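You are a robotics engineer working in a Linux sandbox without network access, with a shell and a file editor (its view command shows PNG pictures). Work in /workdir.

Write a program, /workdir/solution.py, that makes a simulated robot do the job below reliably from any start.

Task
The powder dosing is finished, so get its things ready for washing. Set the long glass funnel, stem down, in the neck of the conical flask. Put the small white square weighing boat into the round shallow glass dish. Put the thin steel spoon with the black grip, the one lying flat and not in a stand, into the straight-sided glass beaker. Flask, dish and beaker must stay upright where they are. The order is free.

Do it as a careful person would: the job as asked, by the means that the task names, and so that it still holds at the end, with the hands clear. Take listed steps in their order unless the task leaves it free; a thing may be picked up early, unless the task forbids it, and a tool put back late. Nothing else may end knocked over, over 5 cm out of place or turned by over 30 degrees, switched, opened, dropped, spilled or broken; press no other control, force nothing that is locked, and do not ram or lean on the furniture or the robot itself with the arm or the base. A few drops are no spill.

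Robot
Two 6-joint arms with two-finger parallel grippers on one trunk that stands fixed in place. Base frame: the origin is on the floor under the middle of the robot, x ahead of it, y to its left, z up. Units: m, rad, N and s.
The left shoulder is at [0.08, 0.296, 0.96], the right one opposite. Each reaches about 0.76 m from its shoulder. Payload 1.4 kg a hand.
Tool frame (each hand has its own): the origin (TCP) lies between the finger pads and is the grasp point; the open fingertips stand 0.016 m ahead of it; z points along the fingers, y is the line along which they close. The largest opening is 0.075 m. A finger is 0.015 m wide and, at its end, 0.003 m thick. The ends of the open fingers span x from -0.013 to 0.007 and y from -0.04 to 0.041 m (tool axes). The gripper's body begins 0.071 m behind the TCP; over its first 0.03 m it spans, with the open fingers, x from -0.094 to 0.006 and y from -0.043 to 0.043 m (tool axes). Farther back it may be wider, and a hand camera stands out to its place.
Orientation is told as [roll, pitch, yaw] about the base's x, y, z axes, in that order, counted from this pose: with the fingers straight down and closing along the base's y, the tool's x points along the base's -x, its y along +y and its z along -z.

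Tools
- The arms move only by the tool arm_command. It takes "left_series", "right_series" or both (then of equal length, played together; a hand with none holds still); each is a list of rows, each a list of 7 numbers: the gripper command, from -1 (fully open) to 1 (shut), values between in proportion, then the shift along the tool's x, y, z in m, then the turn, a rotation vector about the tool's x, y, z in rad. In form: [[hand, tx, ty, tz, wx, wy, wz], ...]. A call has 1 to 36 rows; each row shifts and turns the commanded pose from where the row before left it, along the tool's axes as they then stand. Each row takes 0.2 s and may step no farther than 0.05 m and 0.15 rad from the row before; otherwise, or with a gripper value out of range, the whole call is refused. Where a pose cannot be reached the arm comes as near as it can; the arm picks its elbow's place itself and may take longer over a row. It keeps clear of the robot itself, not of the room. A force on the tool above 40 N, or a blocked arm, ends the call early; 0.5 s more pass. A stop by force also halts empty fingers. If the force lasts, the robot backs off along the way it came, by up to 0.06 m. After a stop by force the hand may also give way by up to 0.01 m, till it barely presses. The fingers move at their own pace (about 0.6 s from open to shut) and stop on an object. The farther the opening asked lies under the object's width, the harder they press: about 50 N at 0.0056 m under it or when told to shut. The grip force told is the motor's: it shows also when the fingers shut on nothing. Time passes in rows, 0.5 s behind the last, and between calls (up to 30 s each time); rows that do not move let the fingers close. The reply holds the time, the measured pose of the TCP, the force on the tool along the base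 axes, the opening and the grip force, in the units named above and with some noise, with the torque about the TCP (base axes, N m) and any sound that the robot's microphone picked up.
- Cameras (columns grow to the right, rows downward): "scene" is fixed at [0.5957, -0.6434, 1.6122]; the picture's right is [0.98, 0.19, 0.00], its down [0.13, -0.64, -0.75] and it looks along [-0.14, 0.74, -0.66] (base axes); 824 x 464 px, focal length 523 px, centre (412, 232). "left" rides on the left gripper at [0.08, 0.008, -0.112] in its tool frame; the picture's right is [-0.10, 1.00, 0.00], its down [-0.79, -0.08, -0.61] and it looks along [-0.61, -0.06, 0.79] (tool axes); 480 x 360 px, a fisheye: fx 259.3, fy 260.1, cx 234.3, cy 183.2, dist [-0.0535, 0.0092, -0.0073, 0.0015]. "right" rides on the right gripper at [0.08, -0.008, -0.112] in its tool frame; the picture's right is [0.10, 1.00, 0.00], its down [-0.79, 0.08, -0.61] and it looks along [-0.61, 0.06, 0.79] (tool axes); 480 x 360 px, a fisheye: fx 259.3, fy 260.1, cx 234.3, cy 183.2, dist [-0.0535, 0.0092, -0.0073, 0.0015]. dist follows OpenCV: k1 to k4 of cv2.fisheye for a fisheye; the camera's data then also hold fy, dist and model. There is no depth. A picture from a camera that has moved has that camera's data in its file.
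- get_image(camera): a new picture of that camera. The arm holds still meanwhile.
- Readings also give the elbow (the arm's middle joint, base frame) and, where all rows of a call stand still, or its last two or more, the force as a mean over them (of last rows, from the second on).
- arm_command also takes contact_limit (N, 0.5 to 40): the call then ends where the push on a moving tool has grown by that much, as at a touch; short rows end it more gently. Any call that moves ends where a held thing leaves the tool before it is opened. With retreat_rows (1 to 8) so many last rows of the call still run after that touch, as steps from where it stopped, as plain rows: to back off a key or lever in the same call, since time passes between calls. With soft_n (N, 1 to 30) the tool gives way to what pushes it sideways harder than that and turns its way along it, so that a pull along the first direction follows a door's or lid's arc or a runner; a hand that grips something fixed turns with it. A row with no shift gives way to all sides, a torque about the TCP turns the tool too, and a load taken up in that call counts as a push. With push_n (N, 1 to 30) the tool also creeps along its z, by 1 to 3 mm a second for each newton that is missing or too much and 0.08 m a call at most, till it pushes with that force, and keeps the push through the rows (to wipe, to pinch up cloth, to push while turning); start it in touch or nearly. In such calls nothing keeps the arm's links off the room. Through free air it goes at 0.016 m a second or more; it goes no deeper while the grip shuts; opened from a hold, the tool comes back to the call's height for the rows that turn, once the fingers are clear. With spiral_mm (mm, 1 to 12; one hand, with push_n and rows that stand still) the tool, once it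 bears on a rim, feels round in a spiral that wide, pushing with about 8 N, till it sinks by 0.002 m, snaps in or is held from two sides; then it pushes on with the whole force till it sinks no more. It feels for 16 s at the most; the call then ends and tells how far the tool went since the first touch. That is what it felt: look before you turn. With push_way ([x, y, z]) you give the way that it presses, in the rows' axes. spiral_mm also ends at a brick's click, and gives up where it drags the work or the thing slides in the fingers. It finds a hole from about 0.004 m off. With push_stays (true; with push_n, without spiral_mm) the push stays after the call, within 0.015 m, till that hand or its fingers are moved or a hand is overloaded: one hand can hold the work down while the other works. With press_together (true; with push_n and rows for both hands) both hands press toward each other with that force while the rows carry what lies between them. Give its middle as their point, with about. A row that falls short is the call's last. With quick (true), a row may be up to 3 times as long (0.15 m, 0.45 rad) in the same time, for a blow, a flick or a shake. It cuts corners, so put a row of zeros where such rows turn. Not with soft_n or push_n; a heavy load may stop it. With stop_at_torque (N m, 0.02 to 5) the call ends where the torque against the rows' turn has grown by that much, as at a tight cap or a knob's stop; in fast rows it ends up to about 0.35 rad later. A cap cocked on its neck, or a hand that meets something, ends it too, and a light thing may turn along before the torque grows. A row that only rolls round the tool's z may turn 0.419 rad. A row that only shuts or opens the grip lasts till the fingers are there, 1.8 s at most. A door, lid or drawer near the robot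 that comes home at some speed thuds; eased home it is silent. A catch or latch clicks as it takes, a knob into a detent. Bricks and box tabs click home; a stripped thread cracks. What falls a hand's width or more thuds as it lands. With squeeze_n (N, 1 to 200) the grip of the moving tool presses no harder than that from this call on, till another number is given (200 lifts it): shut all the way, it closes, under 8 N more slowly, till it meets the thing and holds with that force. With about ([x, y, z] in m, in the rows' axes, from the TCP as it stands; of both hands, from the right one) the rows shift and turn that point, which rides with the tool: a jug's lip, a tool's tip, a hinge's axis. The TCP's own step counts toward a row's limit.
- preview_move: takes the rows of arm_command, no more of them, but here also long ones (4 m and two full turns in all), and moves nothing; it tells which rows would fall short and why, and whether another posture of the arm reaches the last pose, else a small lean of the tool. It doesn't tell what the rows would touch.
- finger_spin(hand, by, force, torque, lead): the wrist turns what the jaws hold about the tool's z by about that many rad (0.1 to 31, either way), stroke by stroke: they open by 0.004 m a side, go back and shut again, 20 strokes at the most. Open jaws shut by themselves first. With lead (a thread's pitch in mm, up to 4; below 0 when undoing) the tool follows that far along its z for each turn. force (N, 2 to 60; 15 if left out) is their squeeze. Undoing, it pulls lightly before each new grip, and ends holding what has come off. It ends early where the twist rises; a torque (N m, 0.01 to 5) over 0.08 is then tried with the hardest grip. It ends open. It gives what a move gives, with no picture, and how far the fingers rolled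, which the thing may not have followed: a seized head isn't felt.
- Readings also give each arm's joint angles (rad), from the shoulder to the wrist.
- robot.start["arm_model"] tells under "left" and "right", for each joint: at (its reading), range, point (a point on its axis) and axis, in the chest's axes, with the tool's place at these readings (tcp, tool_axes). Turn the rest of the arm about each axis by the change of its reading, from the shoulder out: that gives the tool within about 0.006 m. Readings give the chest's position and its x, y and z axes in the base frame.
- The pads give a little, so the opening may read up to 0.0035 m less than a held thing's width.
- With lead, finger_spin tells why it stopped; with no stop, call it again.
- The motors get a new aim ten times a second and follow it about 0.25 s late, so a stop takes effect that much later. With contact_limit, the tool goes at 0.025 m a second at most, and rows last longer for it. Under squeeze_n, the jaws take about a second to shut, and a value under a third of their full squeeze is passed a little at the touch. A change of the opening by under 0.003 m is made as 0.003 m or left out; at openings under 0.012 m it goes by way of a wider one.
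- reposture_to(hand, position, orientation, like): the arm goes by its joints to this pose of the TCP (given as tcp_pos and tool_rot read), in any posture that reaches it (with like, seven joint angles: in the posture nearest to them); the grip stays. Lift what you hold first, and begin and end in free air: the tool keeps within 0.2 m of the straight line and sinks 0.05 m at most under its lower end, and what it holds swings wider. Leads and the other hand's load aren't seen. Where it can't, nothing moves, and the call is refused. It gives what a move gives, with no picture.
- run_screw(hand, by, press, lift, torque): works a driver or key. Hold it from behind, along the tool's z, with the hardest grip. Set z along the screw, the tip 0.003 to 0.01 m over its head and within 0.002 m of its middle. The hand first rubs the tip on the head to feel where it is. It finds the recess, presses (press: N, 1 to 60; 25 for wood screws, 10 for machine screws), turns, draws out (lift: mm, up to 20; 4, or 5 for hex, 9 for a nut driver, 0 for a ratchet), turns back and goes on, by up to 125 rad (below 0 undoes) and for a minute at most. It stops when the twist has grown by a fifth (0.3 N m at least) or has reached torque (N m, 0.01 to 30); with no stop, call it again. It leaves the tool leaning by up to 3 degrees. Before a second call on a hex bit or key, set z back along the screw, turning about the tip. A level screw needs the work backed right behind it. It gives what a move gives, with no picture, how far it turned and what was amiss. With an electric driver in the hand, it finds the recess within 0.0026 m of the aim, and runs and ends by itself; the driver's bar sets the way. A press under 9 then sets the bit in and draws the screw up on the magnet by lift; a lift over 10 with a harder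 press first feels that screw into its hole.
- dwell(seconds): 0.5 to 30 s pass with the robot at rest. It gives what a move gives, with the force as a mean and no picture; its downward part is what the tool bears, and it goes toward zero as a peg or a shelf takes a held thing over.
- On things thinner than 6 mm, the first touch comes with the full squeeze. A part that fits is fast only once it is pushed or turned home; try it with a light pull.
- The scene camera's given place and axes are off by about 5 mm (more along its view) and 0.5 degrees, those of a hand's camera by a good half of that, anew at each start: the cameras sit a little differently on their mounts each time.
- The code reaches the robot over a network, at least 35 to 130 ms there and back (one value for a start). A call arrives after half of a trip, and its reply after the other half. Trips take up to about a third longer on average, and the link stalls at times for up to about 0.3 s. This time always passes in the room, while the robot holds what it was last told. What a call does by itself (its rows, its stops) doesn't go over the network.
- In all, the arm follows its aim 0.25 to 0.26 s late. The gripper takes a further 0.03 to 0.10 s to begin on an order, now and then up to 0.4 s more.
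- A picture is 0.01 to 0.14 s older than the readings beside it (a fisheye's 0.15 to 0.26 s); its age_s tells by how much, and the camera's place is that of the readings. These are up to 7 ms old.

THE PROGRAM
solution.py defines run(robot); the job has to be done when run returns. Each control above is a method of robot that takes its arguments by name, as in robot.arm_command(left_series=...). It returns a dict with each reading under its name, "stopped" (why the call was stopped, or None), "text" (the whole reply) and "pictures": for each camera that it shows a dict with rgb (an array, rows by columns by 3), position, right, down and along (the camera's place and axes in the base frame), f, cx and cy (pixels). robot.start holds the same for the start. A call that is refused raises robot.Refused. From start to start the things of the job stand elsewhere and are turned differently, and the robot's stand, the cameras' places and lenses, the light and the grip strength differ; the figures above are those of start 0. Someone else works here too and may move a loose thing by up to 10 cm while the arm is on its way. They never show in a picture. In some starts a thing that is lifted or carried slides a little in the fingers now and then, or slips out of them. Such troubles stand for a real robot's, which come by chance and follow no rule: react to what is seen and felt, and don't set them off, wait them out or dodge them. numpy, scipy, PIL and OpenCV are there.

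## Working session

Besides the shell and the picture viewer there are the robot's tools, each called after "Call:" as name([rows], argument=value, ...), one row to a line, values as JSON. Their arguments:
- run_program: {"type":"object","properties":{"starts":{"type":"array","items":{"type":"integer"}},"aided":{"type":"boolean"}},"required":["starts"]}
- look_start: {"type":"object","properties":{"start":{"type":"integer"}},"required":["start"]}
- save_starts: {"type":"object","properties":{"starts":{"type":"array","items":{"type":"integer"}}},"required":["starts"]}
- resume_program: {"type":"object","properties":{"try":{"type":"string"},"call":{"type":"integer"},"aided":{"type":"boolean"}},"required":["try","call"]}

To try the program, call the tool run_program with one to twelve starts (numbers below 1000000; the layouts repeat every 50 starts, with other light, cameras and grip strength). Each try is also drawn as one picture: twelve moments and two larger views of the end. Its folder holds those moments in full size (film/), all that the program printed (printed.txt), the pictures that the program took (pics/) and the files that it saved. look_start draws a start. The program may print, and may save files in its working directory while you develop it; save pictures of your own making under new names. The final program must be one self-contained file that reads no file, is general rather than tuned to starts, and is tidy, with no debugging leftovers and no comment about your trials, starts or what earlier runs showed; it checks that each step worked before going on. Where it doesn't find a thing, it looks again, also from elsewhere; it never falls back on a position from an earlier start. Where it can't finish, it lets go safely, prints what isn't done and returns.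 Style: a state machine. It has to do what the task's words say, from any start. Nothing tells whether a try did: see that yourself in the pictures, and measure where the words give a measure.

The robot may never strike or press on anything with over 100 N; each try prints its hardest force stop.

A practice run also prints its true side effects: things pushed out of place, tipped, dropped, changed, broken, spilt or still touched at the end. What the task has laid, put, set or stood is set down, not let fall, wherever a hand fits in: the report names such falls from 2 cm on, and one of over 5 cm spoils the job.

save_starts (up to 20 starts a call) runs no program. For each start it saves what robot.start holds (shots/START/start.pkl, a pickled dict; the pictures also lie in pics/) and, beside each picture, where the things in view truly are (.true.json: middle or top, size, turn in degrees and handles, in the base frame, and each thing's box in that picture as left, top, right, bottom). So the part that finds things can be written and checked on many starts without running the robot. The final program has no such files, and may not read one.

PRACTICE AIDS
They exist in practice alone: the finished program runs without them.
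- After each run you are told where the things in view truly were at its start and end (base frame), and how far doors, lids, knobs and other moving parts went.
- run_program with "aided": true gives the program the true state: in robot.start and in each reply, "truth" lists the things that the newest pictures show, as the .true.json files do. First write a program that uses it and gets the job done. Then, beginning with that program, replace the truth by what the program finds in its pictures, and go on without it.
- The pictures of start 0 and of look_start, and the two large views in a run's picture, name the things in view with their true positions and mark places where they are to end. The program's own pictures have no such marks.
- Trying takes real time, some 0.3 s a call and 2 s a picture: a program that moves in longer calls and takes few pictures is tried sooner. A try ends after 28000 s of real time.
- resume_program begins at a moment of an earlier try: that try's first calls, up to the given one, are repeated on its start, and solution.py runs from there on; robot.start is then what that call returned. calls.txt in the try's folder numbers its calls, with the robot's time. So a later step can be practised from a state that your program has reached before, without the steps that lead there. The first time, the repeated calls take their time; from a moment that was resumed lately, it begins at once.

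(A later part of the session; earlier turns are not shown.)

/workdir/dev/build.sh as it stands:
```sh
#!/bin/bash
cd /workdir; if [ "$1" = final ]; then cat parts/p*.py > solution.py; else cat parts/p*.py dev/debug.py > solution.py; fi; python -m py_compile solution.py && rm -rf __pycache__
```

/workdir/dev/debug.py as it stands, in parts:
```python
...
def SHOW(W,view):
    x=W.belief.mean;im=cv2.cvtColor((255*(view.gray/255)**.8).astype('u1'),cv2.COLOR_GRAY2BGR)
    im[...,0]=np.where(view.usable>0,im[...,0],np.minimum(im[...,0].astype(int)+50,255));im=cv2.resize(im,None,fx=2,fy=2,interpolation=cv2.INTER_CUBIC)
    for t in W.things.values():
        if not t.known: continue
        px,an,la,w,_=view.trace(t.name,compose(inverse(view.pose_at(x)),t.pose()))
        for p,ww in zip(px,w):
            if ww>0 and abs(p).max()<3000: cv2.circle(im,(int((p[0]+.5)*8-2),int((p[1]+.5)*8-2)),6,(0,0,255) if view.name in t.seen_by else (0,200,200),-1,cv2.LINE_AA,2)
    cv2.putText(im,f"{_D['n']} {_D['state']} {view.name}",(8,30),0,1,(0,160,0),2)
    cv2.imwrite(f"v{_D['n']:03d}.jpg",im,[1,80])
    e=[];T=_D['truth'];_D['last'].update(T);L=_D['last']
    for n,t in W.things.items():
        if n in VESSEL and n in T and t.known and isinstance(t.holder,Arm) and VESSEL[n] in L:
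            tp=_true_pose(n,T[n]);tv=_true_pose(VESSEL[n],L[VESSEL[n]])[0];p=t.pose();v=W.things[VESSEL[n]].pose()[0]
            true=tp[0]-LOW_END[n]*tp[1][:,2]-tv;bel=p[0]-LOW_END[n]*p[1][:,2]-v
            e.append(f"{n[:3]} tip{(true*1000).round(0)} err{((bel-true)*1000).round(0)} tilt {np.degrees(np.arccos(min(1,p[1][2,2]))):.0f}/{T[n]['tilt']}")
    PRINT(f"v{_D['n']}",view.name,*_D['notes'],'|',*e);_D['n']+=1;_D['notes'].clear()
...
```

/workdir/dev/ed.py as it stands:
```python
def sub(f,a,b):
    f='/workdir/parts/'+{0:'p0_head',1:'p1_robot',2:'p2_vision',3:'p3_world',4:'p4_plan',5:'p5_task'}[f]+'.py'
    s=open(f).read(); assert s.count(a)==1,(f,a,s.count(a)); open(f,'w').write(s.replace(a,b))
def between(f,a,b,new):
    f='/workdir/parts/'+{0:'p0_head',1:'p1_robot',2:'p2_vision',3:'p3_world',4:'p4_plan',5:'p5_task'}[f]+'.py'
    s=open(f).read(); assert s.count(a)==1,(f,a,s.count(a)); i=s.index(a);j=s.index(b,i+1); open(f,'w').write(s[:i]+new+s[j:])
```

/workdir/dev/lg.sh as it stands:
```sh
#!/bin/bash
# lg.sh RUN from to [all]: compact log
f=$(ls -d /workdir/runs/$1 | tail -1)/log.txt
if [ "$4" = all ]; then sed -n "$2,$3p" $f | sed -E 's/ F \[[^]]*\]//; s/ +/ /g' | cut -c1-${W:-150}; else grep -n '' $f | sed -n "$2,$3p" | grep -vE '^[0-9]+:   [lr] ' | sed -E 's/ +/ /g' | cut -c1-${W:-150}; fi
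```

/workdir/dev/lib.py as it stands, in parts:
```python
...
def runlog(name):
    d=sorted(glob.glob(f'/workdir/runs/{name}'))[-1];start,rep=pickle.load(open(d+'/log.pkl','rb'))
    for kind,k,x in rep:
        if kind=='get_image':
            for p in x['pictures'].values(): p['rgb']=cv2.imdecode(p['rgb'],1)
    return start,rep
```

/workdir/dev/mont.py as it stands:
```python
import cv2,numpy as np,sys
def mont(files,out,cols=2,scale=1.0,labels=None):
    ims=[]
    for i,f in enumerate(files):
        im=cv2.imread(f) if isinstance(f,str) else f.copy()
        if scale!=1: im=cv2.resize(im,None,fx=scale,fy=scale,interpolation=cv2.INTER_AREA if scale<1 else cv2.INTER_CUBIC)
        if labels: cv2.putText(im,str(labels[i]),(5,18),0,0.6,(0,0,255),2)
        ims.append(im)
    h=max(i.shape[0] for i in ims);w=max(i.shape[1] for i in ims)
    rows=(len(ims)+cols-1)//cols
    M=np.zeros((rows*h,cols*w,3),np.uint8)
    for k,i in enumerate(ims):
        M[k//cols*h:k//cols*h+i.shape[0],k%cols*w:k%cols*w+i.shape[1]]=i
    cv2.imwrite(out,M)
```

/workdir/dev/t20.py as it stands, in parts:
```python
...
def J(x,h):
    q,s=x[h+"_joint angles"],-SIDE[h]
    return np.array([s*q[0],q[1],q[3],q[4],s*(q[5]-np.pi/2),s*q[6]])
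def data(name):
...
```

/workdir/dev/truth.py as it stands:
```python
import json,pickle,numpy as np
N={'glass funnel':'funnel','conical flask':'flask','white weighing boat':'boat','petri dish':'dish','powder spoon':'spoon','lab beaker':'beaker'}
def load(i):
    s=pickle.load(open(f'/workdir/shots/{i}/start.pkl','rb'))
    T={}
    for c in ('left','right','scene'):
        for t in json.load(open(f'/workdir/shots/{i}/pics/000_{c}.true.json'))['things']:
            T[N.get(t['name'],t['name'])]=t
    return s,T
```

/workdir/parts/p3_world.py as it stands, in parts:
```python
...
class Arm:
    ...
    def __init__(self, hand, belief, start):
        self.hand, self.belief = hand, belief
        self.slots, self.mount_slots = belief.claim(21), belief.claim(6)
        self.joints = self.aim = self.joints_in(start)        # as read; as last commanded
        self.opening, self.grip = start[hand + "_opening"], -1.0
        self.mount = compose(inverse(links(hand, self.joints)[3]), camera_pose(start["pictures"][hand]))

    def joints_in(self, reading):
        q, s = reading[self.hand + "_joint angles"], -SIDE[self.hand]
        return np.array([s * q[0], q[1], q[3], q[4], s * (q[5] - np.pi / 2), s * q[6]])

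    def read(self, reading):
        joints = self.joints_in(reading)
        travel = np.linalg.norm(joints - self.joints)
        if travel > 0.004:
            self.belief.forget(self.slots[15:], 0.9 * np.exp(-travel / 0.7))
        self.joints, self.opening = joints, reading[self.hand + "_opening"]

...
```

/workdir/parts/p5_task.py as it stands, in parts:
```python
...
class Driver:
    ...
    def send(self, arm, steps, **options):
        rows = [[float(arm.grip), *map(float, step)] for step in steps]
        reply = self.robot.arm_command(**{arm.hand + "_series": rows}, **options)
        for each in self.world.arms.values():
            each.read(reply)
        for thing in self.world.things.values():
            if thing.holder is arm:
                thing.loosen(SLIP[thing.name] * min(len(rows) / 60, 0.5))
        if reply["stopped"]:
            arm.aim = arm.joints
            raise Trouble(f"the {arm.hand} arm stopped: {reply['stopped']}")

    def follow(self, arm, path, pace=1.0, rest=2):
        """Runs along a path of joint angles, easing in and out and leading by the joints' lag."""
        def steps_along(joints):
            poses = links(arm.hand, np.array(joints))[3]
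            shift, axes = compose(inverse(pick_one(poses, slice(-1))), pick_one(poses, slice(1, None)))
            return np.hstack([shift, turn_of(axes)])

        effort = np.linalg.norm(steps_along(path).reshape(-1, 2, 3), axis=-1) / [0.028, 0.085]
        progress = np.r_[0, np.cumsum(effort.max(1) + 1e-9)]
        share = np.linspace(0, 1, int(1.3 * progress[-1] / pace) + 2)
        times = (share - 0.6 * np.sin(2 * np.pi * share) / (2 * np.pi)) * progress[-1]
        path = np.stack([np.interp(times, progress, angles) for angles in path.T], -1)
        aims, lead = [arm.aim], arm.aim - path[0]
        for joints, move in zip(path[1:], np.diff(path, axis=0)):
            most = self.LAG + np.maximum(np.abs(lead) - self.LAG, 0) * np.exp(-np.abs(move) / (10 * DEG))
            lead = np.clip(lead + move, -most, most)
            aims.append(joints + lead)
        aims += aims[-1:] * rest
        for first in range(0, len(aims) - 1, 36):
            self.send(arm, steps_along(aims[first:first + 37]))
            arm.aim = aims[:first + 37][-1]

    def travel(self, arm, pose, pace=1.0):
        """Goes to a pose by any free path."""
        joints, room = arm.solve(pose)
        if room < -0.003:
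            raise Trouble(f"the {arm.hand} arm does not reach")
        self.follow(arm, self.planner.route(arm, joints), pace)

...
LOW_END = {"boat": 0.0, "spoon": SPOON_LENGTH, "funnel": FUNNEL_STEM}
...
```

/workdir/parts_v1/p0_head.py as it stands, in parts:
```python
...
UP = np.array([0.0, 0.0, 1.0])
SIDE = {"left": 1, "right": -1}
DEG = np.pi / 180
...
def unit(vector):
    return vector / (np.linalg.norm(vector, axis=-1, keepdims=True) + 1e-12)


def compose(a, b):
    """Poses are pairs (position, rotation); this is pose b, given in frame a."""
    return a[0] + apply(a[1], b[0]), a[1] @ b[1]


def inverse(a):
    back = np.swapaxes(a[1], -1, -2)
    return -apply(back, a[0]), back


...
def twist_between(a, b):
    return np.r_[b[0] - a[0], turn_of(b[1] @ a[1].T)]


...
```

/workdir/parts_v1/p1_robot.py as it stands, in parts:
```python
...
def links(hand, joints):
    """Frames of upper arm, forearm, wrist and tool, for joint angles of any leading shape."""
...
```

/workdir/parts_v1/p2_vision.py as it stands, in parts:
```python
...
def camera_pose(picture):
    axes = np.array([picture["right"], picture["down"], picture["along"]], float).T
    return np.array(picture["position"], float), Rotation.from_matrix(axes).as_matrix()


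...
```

```bash
cd /workdir/dev && python - <<'E'
import pickle,numpy as np
start,rep=pickle.load(open('/workdir/runs/007_start0/log.pkl','rb'))
x=rep[4][2];print(rep[4][0],sorted(x),x['text'][:400]);p=x['pictures']['scene'];print({k:v for k,v in p.items() if k!='rgb'})
print(sorted(rep[3][2]))
for i in range(32,46):
    k,a,x=rep[i]
    if k=='get_image':
        c=a['camera'];print(i,c,x['pictures'][c]['position'],x['pictures'][c].get('age_s'))
    else: print(i,len(list(a.values())[0]),x['t'],x['right_tcp_pos'],x['right_tool_rot'],x['right_force'],np.round(x['right_joint angles'],2))
E
```

```text
get_image ['pictures', 'stopped', 'taken', 'text', 'truth'] taken
{'position': array([ 0.5957, -0.6434,  1.6122]), 'right': array([0.9815, 0.1915, 0.    ]), 'down': array([ 0.1256, -0.644 , -0.7546]), 'along': array([-0.1445,  0.7407, -0.6562]), 'f': 522.7, 'cx': 412.0, 'cy': 232.0, 'age_s': 0.044}
['chest axes', 'chest position', 'left_elbow', 'left_finger_force', 'left_force', 'left_joint angles', 'left_mean force', 'left_opening', 'left_tcp_pos', 'left_tool_rot', 'left_torque', 'pictures', "right joints allow a turn about the tool's z of", 'right_elbow', 'right_finger_force', 'right_force', 'right_joint angles', 'right_mean force', 'right_opening', 'right_tcp_pos', 'right_tool_rot', 'right_torque', 'stopped', 't', 'text', 'truth']
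32 2 53.4 [0.2995, -0.3008, 1.1278] [-0.005, -0.641, 0.0] [0.2, 0.5, -0.3] [-0.   -0.38  0.    1.6   1.28  1.57 -0.  ]
33 2 54.5 [0.2995, -0.3008, 1.1278] [-0.005, -0.641, 0.0] [0.3, 0.8, 0.5] [-0.   -0.38  0.    1.6   1.28  1.57 -0.  ]
34 20 59.1 [0.5511, -0.0967, 1.0051] [0.15, -0.52, -0.032] [-7.7, -3.4, -4.3] [0.38 0.79 0.   0.67 1.15 1.63 0.36]
35 scene [ 0.5957 -0.6434  1.6122] 0.027
36 right [ 0.427  -0.1173  1.0602] 0.204
37 8 62.4 [0.5549, -0.0992, 0.9478] [0.127, -0.475, -0.024] [5.7, 3.3, 1.8] [0.38 0.79 0.   0.88 0.98 1.63 0.35]
38 right [ 0.4334 -0.1185  1.0092] 0.198
39 5 64.4 [0.5627, -0.1007, 0.9417] [0.138, -0.505, -0.028] [6.4, 2.5, 2.0] [0.37 0.78 0.   0.93 0.91 1.63 0.34]
40 right [ 0.4398 -0.121   0.9988] 0.199
41 4 66.1 [0.5619, -0.1001, 0.9376] [0.152, -0.506, -0.032] [6.6, 2.6, 1.5] [0.37 0.77 0.   0.97 0.88 1.62 0.35]
42 4 67.5 [0.5618, -0.1005, 0.9403] [0.15, -0.506, -0.033] [-3.7, -0.6, -1.3] [0.36 0.77 0.   0.96 0.89 1.62 0.35]
43 4 68.8 [0.5649, -0.0992, 0.9471] [0.148, -0.525, -0.035] [-3.0, -0.6, -0.2] [0.37 0.77 0.   0.94 0.89 1.63 0.35]
44 8 71.8 [0.5661, -0.0991, 0.9441] [0.148, -0.522, -0.035] [1.9, 1.3, 0.8] [0.37 0.78 0.   0.94 0.89 1.63 0.35]
45 9 73.8 [0.5531, -0.1027, 0.9813] [0.147, -0.517, -0.032] [-4.5, -2.1, -1.9] [0.37 0.74 0.   0.85 1.02 1.63 0.35]
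```

```bash
cd /workdir/dev && cat > t22.py <<'E'
from t20 import *
for n in sys.argv[1:]:
    d=f'/workdir/runs/{n}';start,rep=pickle.load(open(d+'/log.pkl','rb'))
    M={h:compose(inverse(links(h,J(start,h))[3]),camera_pose(start['pictures'][h])) for h in SIDE};last=start;out=[];rows=0
    for i,(k,a,x) in enumerate(rep):
        if k=='arm_command': last=x;rows=len(list(a.values())[0])
        elif a['camera']!='scene':
            h=a['camera'];c=compose(camera_pose(x['pictures'][h]),inverse(M[h]));t=twist_between(links(h,J(last,h))[3],c)
            out.append((i,round(float(1000*np.linalg.norm(t[:3])),1)))
    print(n,np.percentile([o[1] for o in out],[50,75,90]),[o for o in out if o[1]>2],len(out))
n=sys.argv[1]
for h,path,q0,q1,o,f in data(n):
    if h=='right' and len(path)>3: print(len(path)-1,((path[-1]-path[0])/DEG).round(1),'lead',((path[-1]-q1)/DEG).round(1))
E
python t22.py 007_start0 007_start9 007_start17 | cut -c1-200 | head -16
```

```text
007_start0 [0.8 1.  1.1] [] 26
007_start9 [0.65 0.8  0.9 ] [] 44
007_start17 [0.8 0.9 1. ] [] 34
9 [  0.   -5.  -23.3  27.8   0.    0. ] lead [ 0.  -0.3 -0.6  0.3 -0.   0.1]
12 [-11.1 -24.4  -4.3  -7.9   0.6 -11.3] lead [-0.1 -0.1 -0.5 -0.4  0.1 -0.1]
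20 [ 22.1  68.5 -55.8  -6.2   3.6  20.6] lead [ 0.1  1.6 -3.1  1.4  0.4 -0.1]
8 [-0.7 -1.3 12.8 -9.8 -0.1 -0.6] lead [-0.3 -0.  -2.3  0.9  0.4 -0.6]
5 [-0.5 -1.4  4.9 -5.7 -0.5 -0.6] lead [-0.3 -0.9 -0.4 -0.4  0.  -0.6]
4 [-0.1 -0.2  1.1 -0.9 -0.5  0.3] lead [-0.3 -0.4 -1.5  0.5  0.2 -0.4]
4 [-0.   0.9 -1.5  0.9  0.5  0.1] lead [-0.2  0.4 -2.4  0.7  0.5 -0.3]
4 [ 0.2  0.6 -0.9  0.2  0.2  0. ] lead [-0.2  1.  -2.1  0.9  0.3 -0.3]
8 [0. 0. 0. 0. 0. 0.] lead [-0.2  0.6 -2.   1.   0.3 -0.3]
8 [0. 0. 0. 0. 0. 0.] lead [-0.   0.1  0.5 -0.4 -0.   0. ]
10 [  0.4   6.3 -25.5  19.6   0.2   0.4] lead [ 0.2  1.5 -2.3  1.5  0.2  0.3]
18 [-20.8 -70.1  68.6  -6.1  -3.5 -21.8] lead [-0.2 -0.4  0.5 -0.3  0.  -0.4]
19 [ -0.5  45.4 -31.9 -30.3 -47.3 -30.7] lead [-0.2  0.5 -0.  -0.6 -0.4 -0.5]
```

```bash
cd /workdir/dev && cat > t21.py <<'E'
from t20 import *
runs=[data(n) for n in ['006_start%d'%i for i in range(6)]+['007_start%d'%i for i in (0,2,5,9,13,17)]]
def ev(mode,LAG,k=1.,w=0):
    E=[]
    for D in runs:
        st={h:np.zeros(6) for h in SIDE}
        for h,path,q0,q1,o,f in D:
            l0,l1=path[0]-q0,path[-1]-q1
            s0=(1-w)*st[h]+w*np.clip(l0,-LAG*1.5,LAG*1.5);s=s0.copy()
            n=len(path)-1
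            for i,mv in enumerate(np.diff(path,axis=0)): s=np.clip(s+k/(1+k)*mv,-np.maximum(LAG,-s),np.maximum(LAG,s)) if abs(path[-1]-path[0]).max()<2*DEG else np.clip(s+k/(1+k)*mv,-LAG,LAG)
            st[h]=s
            if len(path)>3 and abs(path[-1]-path[0]).max()>1e-4 and abs(path[-1]-path[-2]).max()<1e-6:
                pred=path[-1]-(l0+s-s0);e=links(h,q1)[3][0]-links(h,pred)[3][0];E.append([*e*1000,abs(path[-1]-path[0]).max()/DEG])
    E=np.array(E);o=[]
    for lo,hi in((0,2),(2,20),(20,400)):
        m=(E[:,3]>=lo)&(E[:,3]<hi);o.append(f"n{m.sum()} xy {np.sqrt((E[m,:2]**2).sum(1).mean()):.1f} z {np.sqrt((E[m,2]**2).mean()):.1f} zmin {np.percentile(E[m,2],2):.0f}")
    print(mode,k,w,' | '.join(o))
L=np.array([0.17, 0.55, 0.4, 0.4, 0.25, 0.25])*DEG
ev('none',L*0)
for k in (.5,1,2):
  for w in (0,.5,1): ev('L',L,k,w)
for s in (.7,1.3): ev(f'L*{s}',L*s,1,.5)
E
python t21.py
```

```text
none 1.0 0 n193 xy 1.6 z 4.2 zmin -9 | n311 xy 2.6 z 8.1 zmin -20 | n264 xy 4.4 z 5.8 zmin -15
L 0.5 0 n193 xy 1.2 z 3.2 zmin -7 | n311 xy 1.9 z 4.8 zmin -11 | n264 xy 2.5 z 3.3 zmin -8
L 0.5 0.5 n193 xy 1.3 z 3.3 zmin -7 | n311 xy 1.7 z 4.3 zmin -11 | n264 xy 2.0 z 3.0 zmin -8
L 0.5 1 n193 xy 1.4 z 3.7 zmin -7 | n311 xy 1.8 z 4.6 zmin -12 | n264 xy 1.9 z 3.1 zmin -9
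L 1 0 n193 xy 1.2 z 2.8 zmin -6 | n311 xy 1.8 z 4.3 zmin -10 | n264 xy 2.5 z 3.2 zmin -8
L 1 0.5 n193 xy 1.3 z 3.0 zmin -7 | n311 xy 1.7 z 3.9 zmin -9 | n264 xy 2.0 z 2.9 zmin -8
L 1 1 n193 xy 1.4 z 3.5 zmin -7 | n311 xy 1.7 z 4.4 zmin -12 | n264 xy 1.9 z 3.0 zmin -9
L 2 0 n193 xy 1.3 z 2.7 zmin -6 | n311 xy 1.8 z 4.1 zmin -10 | n264 xy 2.5 z 3.1 zmin -8
L 2 0.5 n193 xy 1.3 z 2.9 zmin -7 | n311 xy 1.7 z 3.8 zmin -9 | n264 xy 2.0 z 2.9 zmin -8
L 2 1 n193 xy 1.4 z 3.4 zmin -7 | n311 xy 1.7 z 4.3 zmin -11 | n264 xy 2.0 z 3.0 zmin -9
L*0.7 1 0.5 n193 xy 1.3 z 3.2 zmin -7 | n311 xy 1.7 z 4.6 zmin -11 | n264 xy 2.3 z 3.1 zmin -9
L*1.3 1 0.5 n193 xy 1.3 z 3.0 zmin -6 | n311 xy 1.7 z 3.9 zmin -9 | n264 xy 2.3 z 3.2 zmin -8
```

```bash
cd /workdir/dev && python - <<'E'
from ed import *
sub(3,'''        self.joints = self.aim = self.joints_in(start)        # as read; as last commanded
        self.opening, self.grip = start[hand + "_opening"], -1.0
''','''        self.joints, self.opening = self.joints_in(start), start[hand + "_opening"]
        self.grip, self.lead = -1.0, np.zeros(6)              # as commanded: the fingers; the aim's lead on the joints
''')
sub(5,'''            arm.aim = arm.joints
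''','''            arm.lead = np.zeros(6)
''')
between(5,'''        aims, lead = [arm.aim], arm.aim - path[0]''','''    def travel(''','''        aims = [path[0] + arm.lead]
        for joints, move in zip(path[1:], np.diff(path, axis=0)):
            arm.lead = np.clip(arm.lead + 1.5 * move, -self.LAG, self.LAG)
            aims.append(joints + arm.lead)
        steps = steps_along(aims + aims[-1:] * rest)
        for part in np.array_split(steps, (len(steps) - 1) // 36 + 1):
            self.send(arm, part)

''')
E
n=$(grep -n 'funnel' ../runs/007_start17/log.txt | head -1 | cut -d: -f1); F='s/(bea|dis|spo|boa) -?[0-9.]+(\([0-9.]+\))? //g'; W=140 ./lg.sh 007_start17 $((n+12)) 400 all | sed -E "$F" | head -58
```

```text
v33 left fun 0.35(0.5) fla 0.30 |
 l 6 d25.3 t 145.8 o 0.036 0.0 miss [-0. 1.3 -0.5 -0. -0. 0.2]
v34 left fun 0.39(0.5) fla 0.29 |
 l 4 d5.8 t 147.6 o 0.036 0.1 miss [ 0.9 -0.7 -0.6 -0.1 0.1 0.1]
 settled [ 0.9 -0.7 -0.6]
 l 8 d0.0 t 151.1 o 0.0107 28.7 
== LIFT call 84
 l 8 d51.5 t 153.3 o 0.0106 27.9 miss [-1.9 1.1 -9.1 0.8 1.4 0.3]
== CARRY call 85
0.0161 [-0.652 0. 0. ]
 l 36 d274.3 t 161.2 o 0.0106 27.3 
 l 10 d71.4 t 163.7 o 0.0106 27.3 
== ALIGN call 87
 r 18 d202.1 t 167.9 o 0.0748 0.0 
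v35 right fla 0.11(0.7) fun 0.31(0.3) fla -0.05(0.6) | fun tip[-10. 41. 176.] err[ 12. -39. -3.] tilt 1/2
v36 scene fla 0.00 fun 0.54(0.8) fla 0.01 fla 0.57 FOUND fla 0.54 | fun tip[-10. 41. 176.] err[ 1. 3. -2.] t
v37 right fla 0.41(0.6) fun 0.30(0.3) | fun tip[-10. 41. 176.] err[ 1. 4. -4.] tilt 1/2
v38 scene fla 0.55 fun 0.54(0.8) | fun tip[-10. 41. 176.] err[ 1. 4. -3.] tilt 1/2
== CARRY call 92
 r 18 d202.3 t 174.2 o 0.0748 0.1 
0.017 [-0.6953 -0.0873 0. ]
 l 27 d22.3 t 180.3 o 0.0104 26.0 
== ALIGN call 94
 r 17 d193.3 t 184.3 o 0.0748 0.1 
v39 right fla 0.44(0.6) | fun tip[-18. 5. 184.] err[16. -4. -3.] tilt 5/4
v40 scene fla 0.56 fun 0.46(0.8) | fun tip[-18. 5. 184.] err[14. -4. -4.] tilt 4/4
 l 6 d17.0 t 187.3 o 0.0104 26.5 miss [ 0.6 0.6 -0.3 0.3 0.2 -0. ]
 settled [ 0.1 1.3 -0.3]
v41 right fla 0.43(0.6) fun 0.39(0.4) | fun tip[-17. 8. 160.] err[16. -5. -4.] tilt 5/5
v42 scene fla 0.57 fun 0.51(0.8) | fun tip[-17. 8. 160.] err[17. -6. -2.] tilt 5/5
== LOWER call 100
 l 7 d39.0 t 190.3 o 0.0104 26.4 miss [ 1. 1.7 1.3 -0.1 0. 0.3]
v43 right fla 0.44(0.6) fun 0.34(0.5) | fun tip[-13. 6. 135.] err[13. -4. -3.] tilt 4/4
 l 9 d45.7 t 193.1 o 0.0104 26.1 miss [ 0. -1.4 -5.2 0.3 0.7 -0. ]
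v44 right fla 0.46(0.6) fun 0.32 | fun tip[-5. 1. 86.] err[ 6. -5. -5.] tilt 3/2
 l 8 d42.4 t 195.7 o 0.0104 25.9 miss [-0.4 -0.6 -3.2 0.2 0.3 0. ]
v45 right fla 0.39(0.6) fun 0.35 | fun tip[-2. -0. 44.] err[ 2. -3. -3.] tilt 1/1
 l 5 d13.7 t 197.6 o 0.0104 25.2 miss [ 0. -0. -4.2 0.5 0.6 0.1]
 l 4 d7.4 t 199.0 o 0.0103 26.4 miss [ 0.2 0.8 -1.8 0.3 0. -0.2]
 settled [ 0.1 1.5 -1.8]
== RELEASE call 108
 l 2 d0.0 t 200.4 o 0.0122 54.2 
 l 2 d0.0 t 201.6 o 0.0215 25.3 
 l 2 d0.0 t 202.6 o 0.022 8.9 
 l 2 d0.0 t 204.0 o 0.0311 22.6 
 l 2 d0.0 t 205.0 o 0.0311 22.6 
 l 2 d0.0 t 206.2 o 0.0502 0.1 
 l 12 d75.6 t 209.1 o 0.0502 0.0 miss [ 1.4 0.3 -4.4 0.1 0.1 0. ]
== CHECK call 115
v46 left fla 0.24(0.4) fun 0.28(0.8) |
v47 scene fla 0.53 fun 0.36 |
v48 right fla 0.39(0.6) fun 0.22(0.8) |
{'scene', 'right', 'left'} [ 0.0071 -0.0039 0.1406]
== CHOOSE call 118
== FINISH call 118
 r 17 d192.8 t 214.7 o 0.0748 0.1 
 l 36 d391.4 t 222.6 o 0.0502 0.1 
 l 6 d36.8 t 224.3 o 0.0502 0.1 
```

```bash
cd /workdir/dev && python - <<'E'
s=open('debug.py').read()
s=s.replace("            true=tp[0]-LOW_END[n]*tp[1][:,2]-tv;","            z=p[1][:,2];tl=np.radians(T[n]['tilt']);z=unit(z*[1,1,0])*np.sin(tl)+UP*np.cos(tl)\n            true=np.array(T[n]['centre'])-z*{'funnel':.118,'spoon':.062,'boat':.005}[n]-tv;")
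open('debug.py','w').write(s)
E
F='s/(dis|boa) -?[0-9.]+(\([0-9.]+\))? //g'; W=140 ./lg.sh 007_start2 62 215  | sed -E "$F" | head -64; ./lg.sh 007_start5 25 100 | grep -vE 'scene|^[0-9]+:==' | sed -E 's/(bea|fla|dis|fun|spo) -?[0-9.]+(\([0-9.]+\))? //g' | head -12
```

```text
63:v20 right bea 0.29(0.7) fun 0.43(0.8) fla 0.37(0.5) spo 0.50(0.9) |
65:v21 right bea 0.28(0.8) fun 0.40(0.7) fla 0.33(0.6) spo 0.49(0.9) |
67: settled [ 0.2 -0.5 -0.9]
69:== LIFT call 45
71:== CARRY call 46
72:0.02 [0.9215 0.384 0.5 ]
75:== ALIGN call 48
77:v22 left bea 0.32 spo 0.34(0.5) | spo tip[ -4. 7. 139.] err[ 4. -5. -2.] tilt 22/22
78:v23 scene fla 0.52 | spo tip[ -4. 7. 139.] err[ 4. -5. -2.] tilt 22/22
79:TROUBLE the spoon and the beaker do not both show
80:== RECOVER call 51
82:== CARRY call 52
84:0.02 [0.9228 0.384 0.5 ]
86:== ALIGN call 54
88:v24 left bea 0.31 spo 0.35(0.7) spo 0.33(0.7) spo 0.34(0.7) | spo tip[ -4. 8. 136.] err[ 2. -7. 1.] tilt 22/20
89:v25 scene fla 0.52 | spo tip[ -4. 8. 136.] err[ 2. -7. 1.] tilt 22/20
90:TROUBLE the spoon and the beaker do not both show
91:== RECOVER call 57
93:== CARRY call 58
95:0.02 [0.9233 0.384 0.5 ]
98:== ALIGN call 61
100:v26 left bea 0.32 spo 0.39(0.7) | spo tip[ 1. 10. 128.] err[25. 22. -8.] tilt 1/17
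101:v27 scene fla 0.52 | spo tip[ 1. 10. 128.] err[25. 22. -8.] tilt 1/17
102:== CARRY call 64
104:0.02 [0.0509 0.2793 0. ]
107:== ALIGN call 67
109:v28 left bea 0.37 fla 0.54(0.4) spo 0.42(0.7) | spo tip[-38. 6. 150.] err[ 8. -8. -1.] tilt 34/34
110:v29 scene bea 0.51 fun 0.40(0.4) fla 0.52(0.7) | spo tip[-38. 6. 150.] err[ 8. -7. -1.] tilt 34/34
111:== CARRY call 70
113:0.02 [0.0494 0.2793 0. ]
116:== ALIGN call 73
118:v30 left bea 0.38 fla 0.53(0.4) spo 0.43(0.7) | spo tip[-13. 5. 135.] err[ 9. -5. -3.] tilt 17/19
119:v31 scene bea 0.49(0.8) fun 0.40(0.3) fla 0.54(0.8) | spo tip[-13. 5. 136.] err[ 9. -5. -3.] tilt 17/19
122: settled [ 0.2 -0.3 -4. ]
123:v32 left bea 0.36 fla 0.51(0.3) spo 0.49(0.7) | spo tip[ -8. 5. 115.] err[ 9. -4. -3.] tilt 16/18
124:v33 scene bea 0.48(0.7) fun 0.39(0.3) fla 0.53(0.9) | spo tip[ -8. 5. 115.] err[ 9. -4. -3.] tilt 16/18
125:== LOWER call 80
127:v34 left bea 0.36 fla 0.52(0.3) spo 0.47(0.8) | spo tip[-16. 4. 78.] err[10. -4. -3.] tilt 15/18
129:v35 left bea 0.37 fla 0.55(0.3) spo 0.44(0.8) | spo tip[-26. 3. 24.] err[ 5. -5. -1.] tilt 19/19
132: settled [ 0.6 -0.3 -0.8]
133:== RELEASE call 86
136:== CHECK call 88
137:v36 right bea 0.34(0.6) fla 0.31(0.8) spo 0.56(0.7) |
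138:v37 scene bea 0.38(0.6) fun 0.40(0.4) fla 0.55 spo 0.55(0.6) |
139:v38 left bea 0.38 fla 0.55(0.3) spo 0.47 |
140:{'left', 'scene', 'right'} [0.0186 0.0022 0.1066]
141:== CHOOSE call 91
142:funnel 0.0153 left
143:== APPROACH call 91
148:v39 scene bea 0.43 fun 0.43 fla 0.54 spo 0.51 |
149:v40 left bea 0.33 fun 0.34(0.6) spo 0.42 |
150:== GRASP call 97
152:v41 left bea 0.33(0.8) fun 0.35(0.5) spo 0.42 |
154:v42 left bea 0.36(0.6) fun 0.37(0.4) spo 0.41(0.8) |
158: settled [ 0.1 -0.1 -1.5]
160:== LIFT call 105
162:== CARRY call 106
163:0.016 [-0.4351 0. 0. ]
166:== ALIGN call 108
168:v43 right fla 0.43(0.8) fun 0.48(0.5) | fun tip[ -2. -2. 177.] err[10. -1. -4.] tilt 3/2
169:v44 scene bea 0.39(0.8) fla 0.46(0.6) fun 0.39(0.9) spo 0.51 | fun tip[ -2. -2. 177.] err[12. 3. -4.] tilt 3
173: settled [-1. -0.1 2.6]
174:v45 right fla 0.43(0.8) fun 0.43(0.6) | fun tip[ -7. -3. 165.] err[ 6. 3. -5.] tilt 1/2
175:v46 scene bea 0.40(0.8) fla 0.46(0.6) fun 0.40(0.9) spo 0.51 | fun tip[ -7. -3. 165.] err[ 7. 4. -5.] tilt 0
25:v9 left boa 0.40 |
29: settled [-1.6 -0.1 -3. ]
34:0.0199 [-0.2761 0. 0. ]
36:TROUBLE the left arm stopped: stopped in row 15 (left hand): the held thing left the tool; the commanded pose is now the measured one
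43:v11 left |
44:v12 right |
46:v13 left |
50:v15 right |
54:v17 right |
58:v19 right |
62:v21 left |
66:v23 right |
```

```bash
cd /workdir/dev && python - <<'E'
import cv2
from mont import mont
L=[('007_start2',22),('007_start2',26),('007_start2',23),('007_start5',10),('007_start5',11),('007_start5',21)]
ims=[cv2.imread(f'/workdir/runs/{r}/v{k:03d}.jpg') for r,k in L]
mont([cv2.resize(i,(520,int(i.shape[0]*520/i.shape[1])),interpolation=cv2.INTER_AREA) for i in ims],'z.png',cols=3)
E
grep -n -A6 '== FINISH' ../runs/007_start2/log.txt | grep ' v\|-v' | head -3 | cut -c1-150; grep -A14 '== FINISH' ../runs/007_start2/log.txt | grep '^v' | head -3
```

```text
203-v53 scene bea 0.43 fla 0.54 dis 0.54 fun 0.18 spo 0.51 boa 0.36 fun 0.18 |
204-v54 left bea 0.25 fla 0.47(0.7) dis 0.38 spo 0.38 boa 0.47 |
205-v55 right bea 0.39 fla 0.37(0.7) dis 0.19 spo 0.50 boa 0.31 dis 0.18 |
v53 scene bea 0.43 fla 0.54 dis 0.54 fun 0.18 spo 0.51 boa 0.36 fun 0.18 |
v54 left bea 0.25 fla 0.47(0.7) dis 0.38 spo 0.38 boa 0.47 |
v55 right bea 0.39 fla 0.37(0.7) dis 0.19 spo 0.50 boa 0.31 dis 0.18 |
```

View /workdir/dev/z.png

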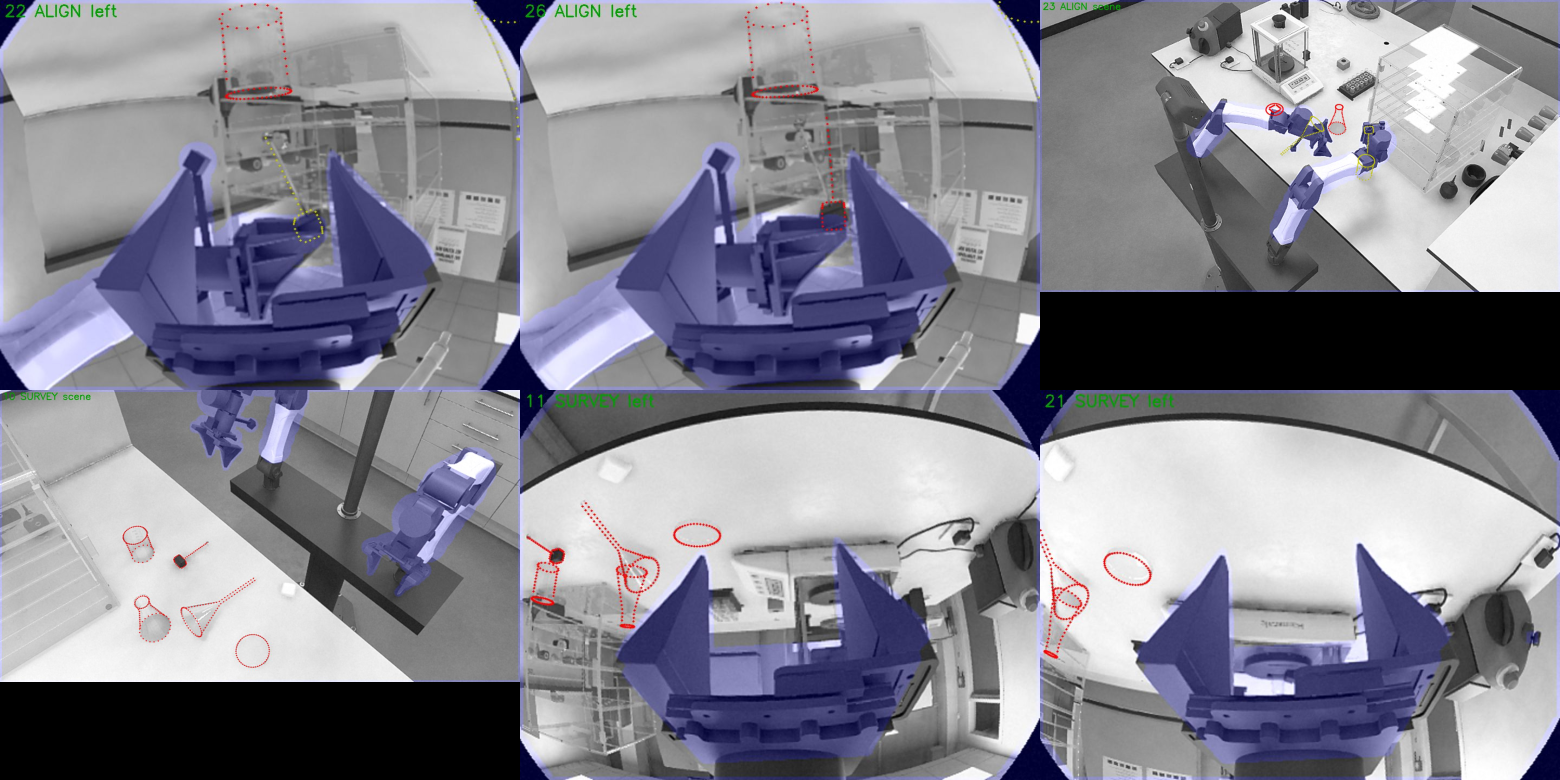

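```bash
cd /workdir/dev && python - <<'E'
from lib import *
def pics(name):
    s,rep=runlog(name);return [None]+[list(x['pictures'].values())[0]['rgb'] for k,a,x in rep if k=='get_image']
P=pics('006_start2');Q=pics('007_start5');R=pics('007_start2')
g=lambda im:(255*(im/255.)**.6).astype('u1')[...,::-1]
ims=[cv2.resize(g(P[k][0:260,110:370]),(390,390),interpolation=cv2.INTER_CUBIC) for k in (18,19,20,26)]
ims+=[cv2.resize(R[26][60:230,200:370,::-1],(390,390),interpolation=cv2.INTER_CUBIC)]
st=lambda im:np.clip((im.astype(float)-np.median(im))*3+150,0,255).astype('u1')[...,::-1]
ims+=[cv2.resize(st(i),(390,390),interpolation=cv2.INTER_CUBIC) for i in (Q[10][285:350,425:490],Q[11][40:105,55:120],Q[21][35:100,0:65])]
mont(ims,'z.png',cols=4)
E
```

```text
(no output)
```

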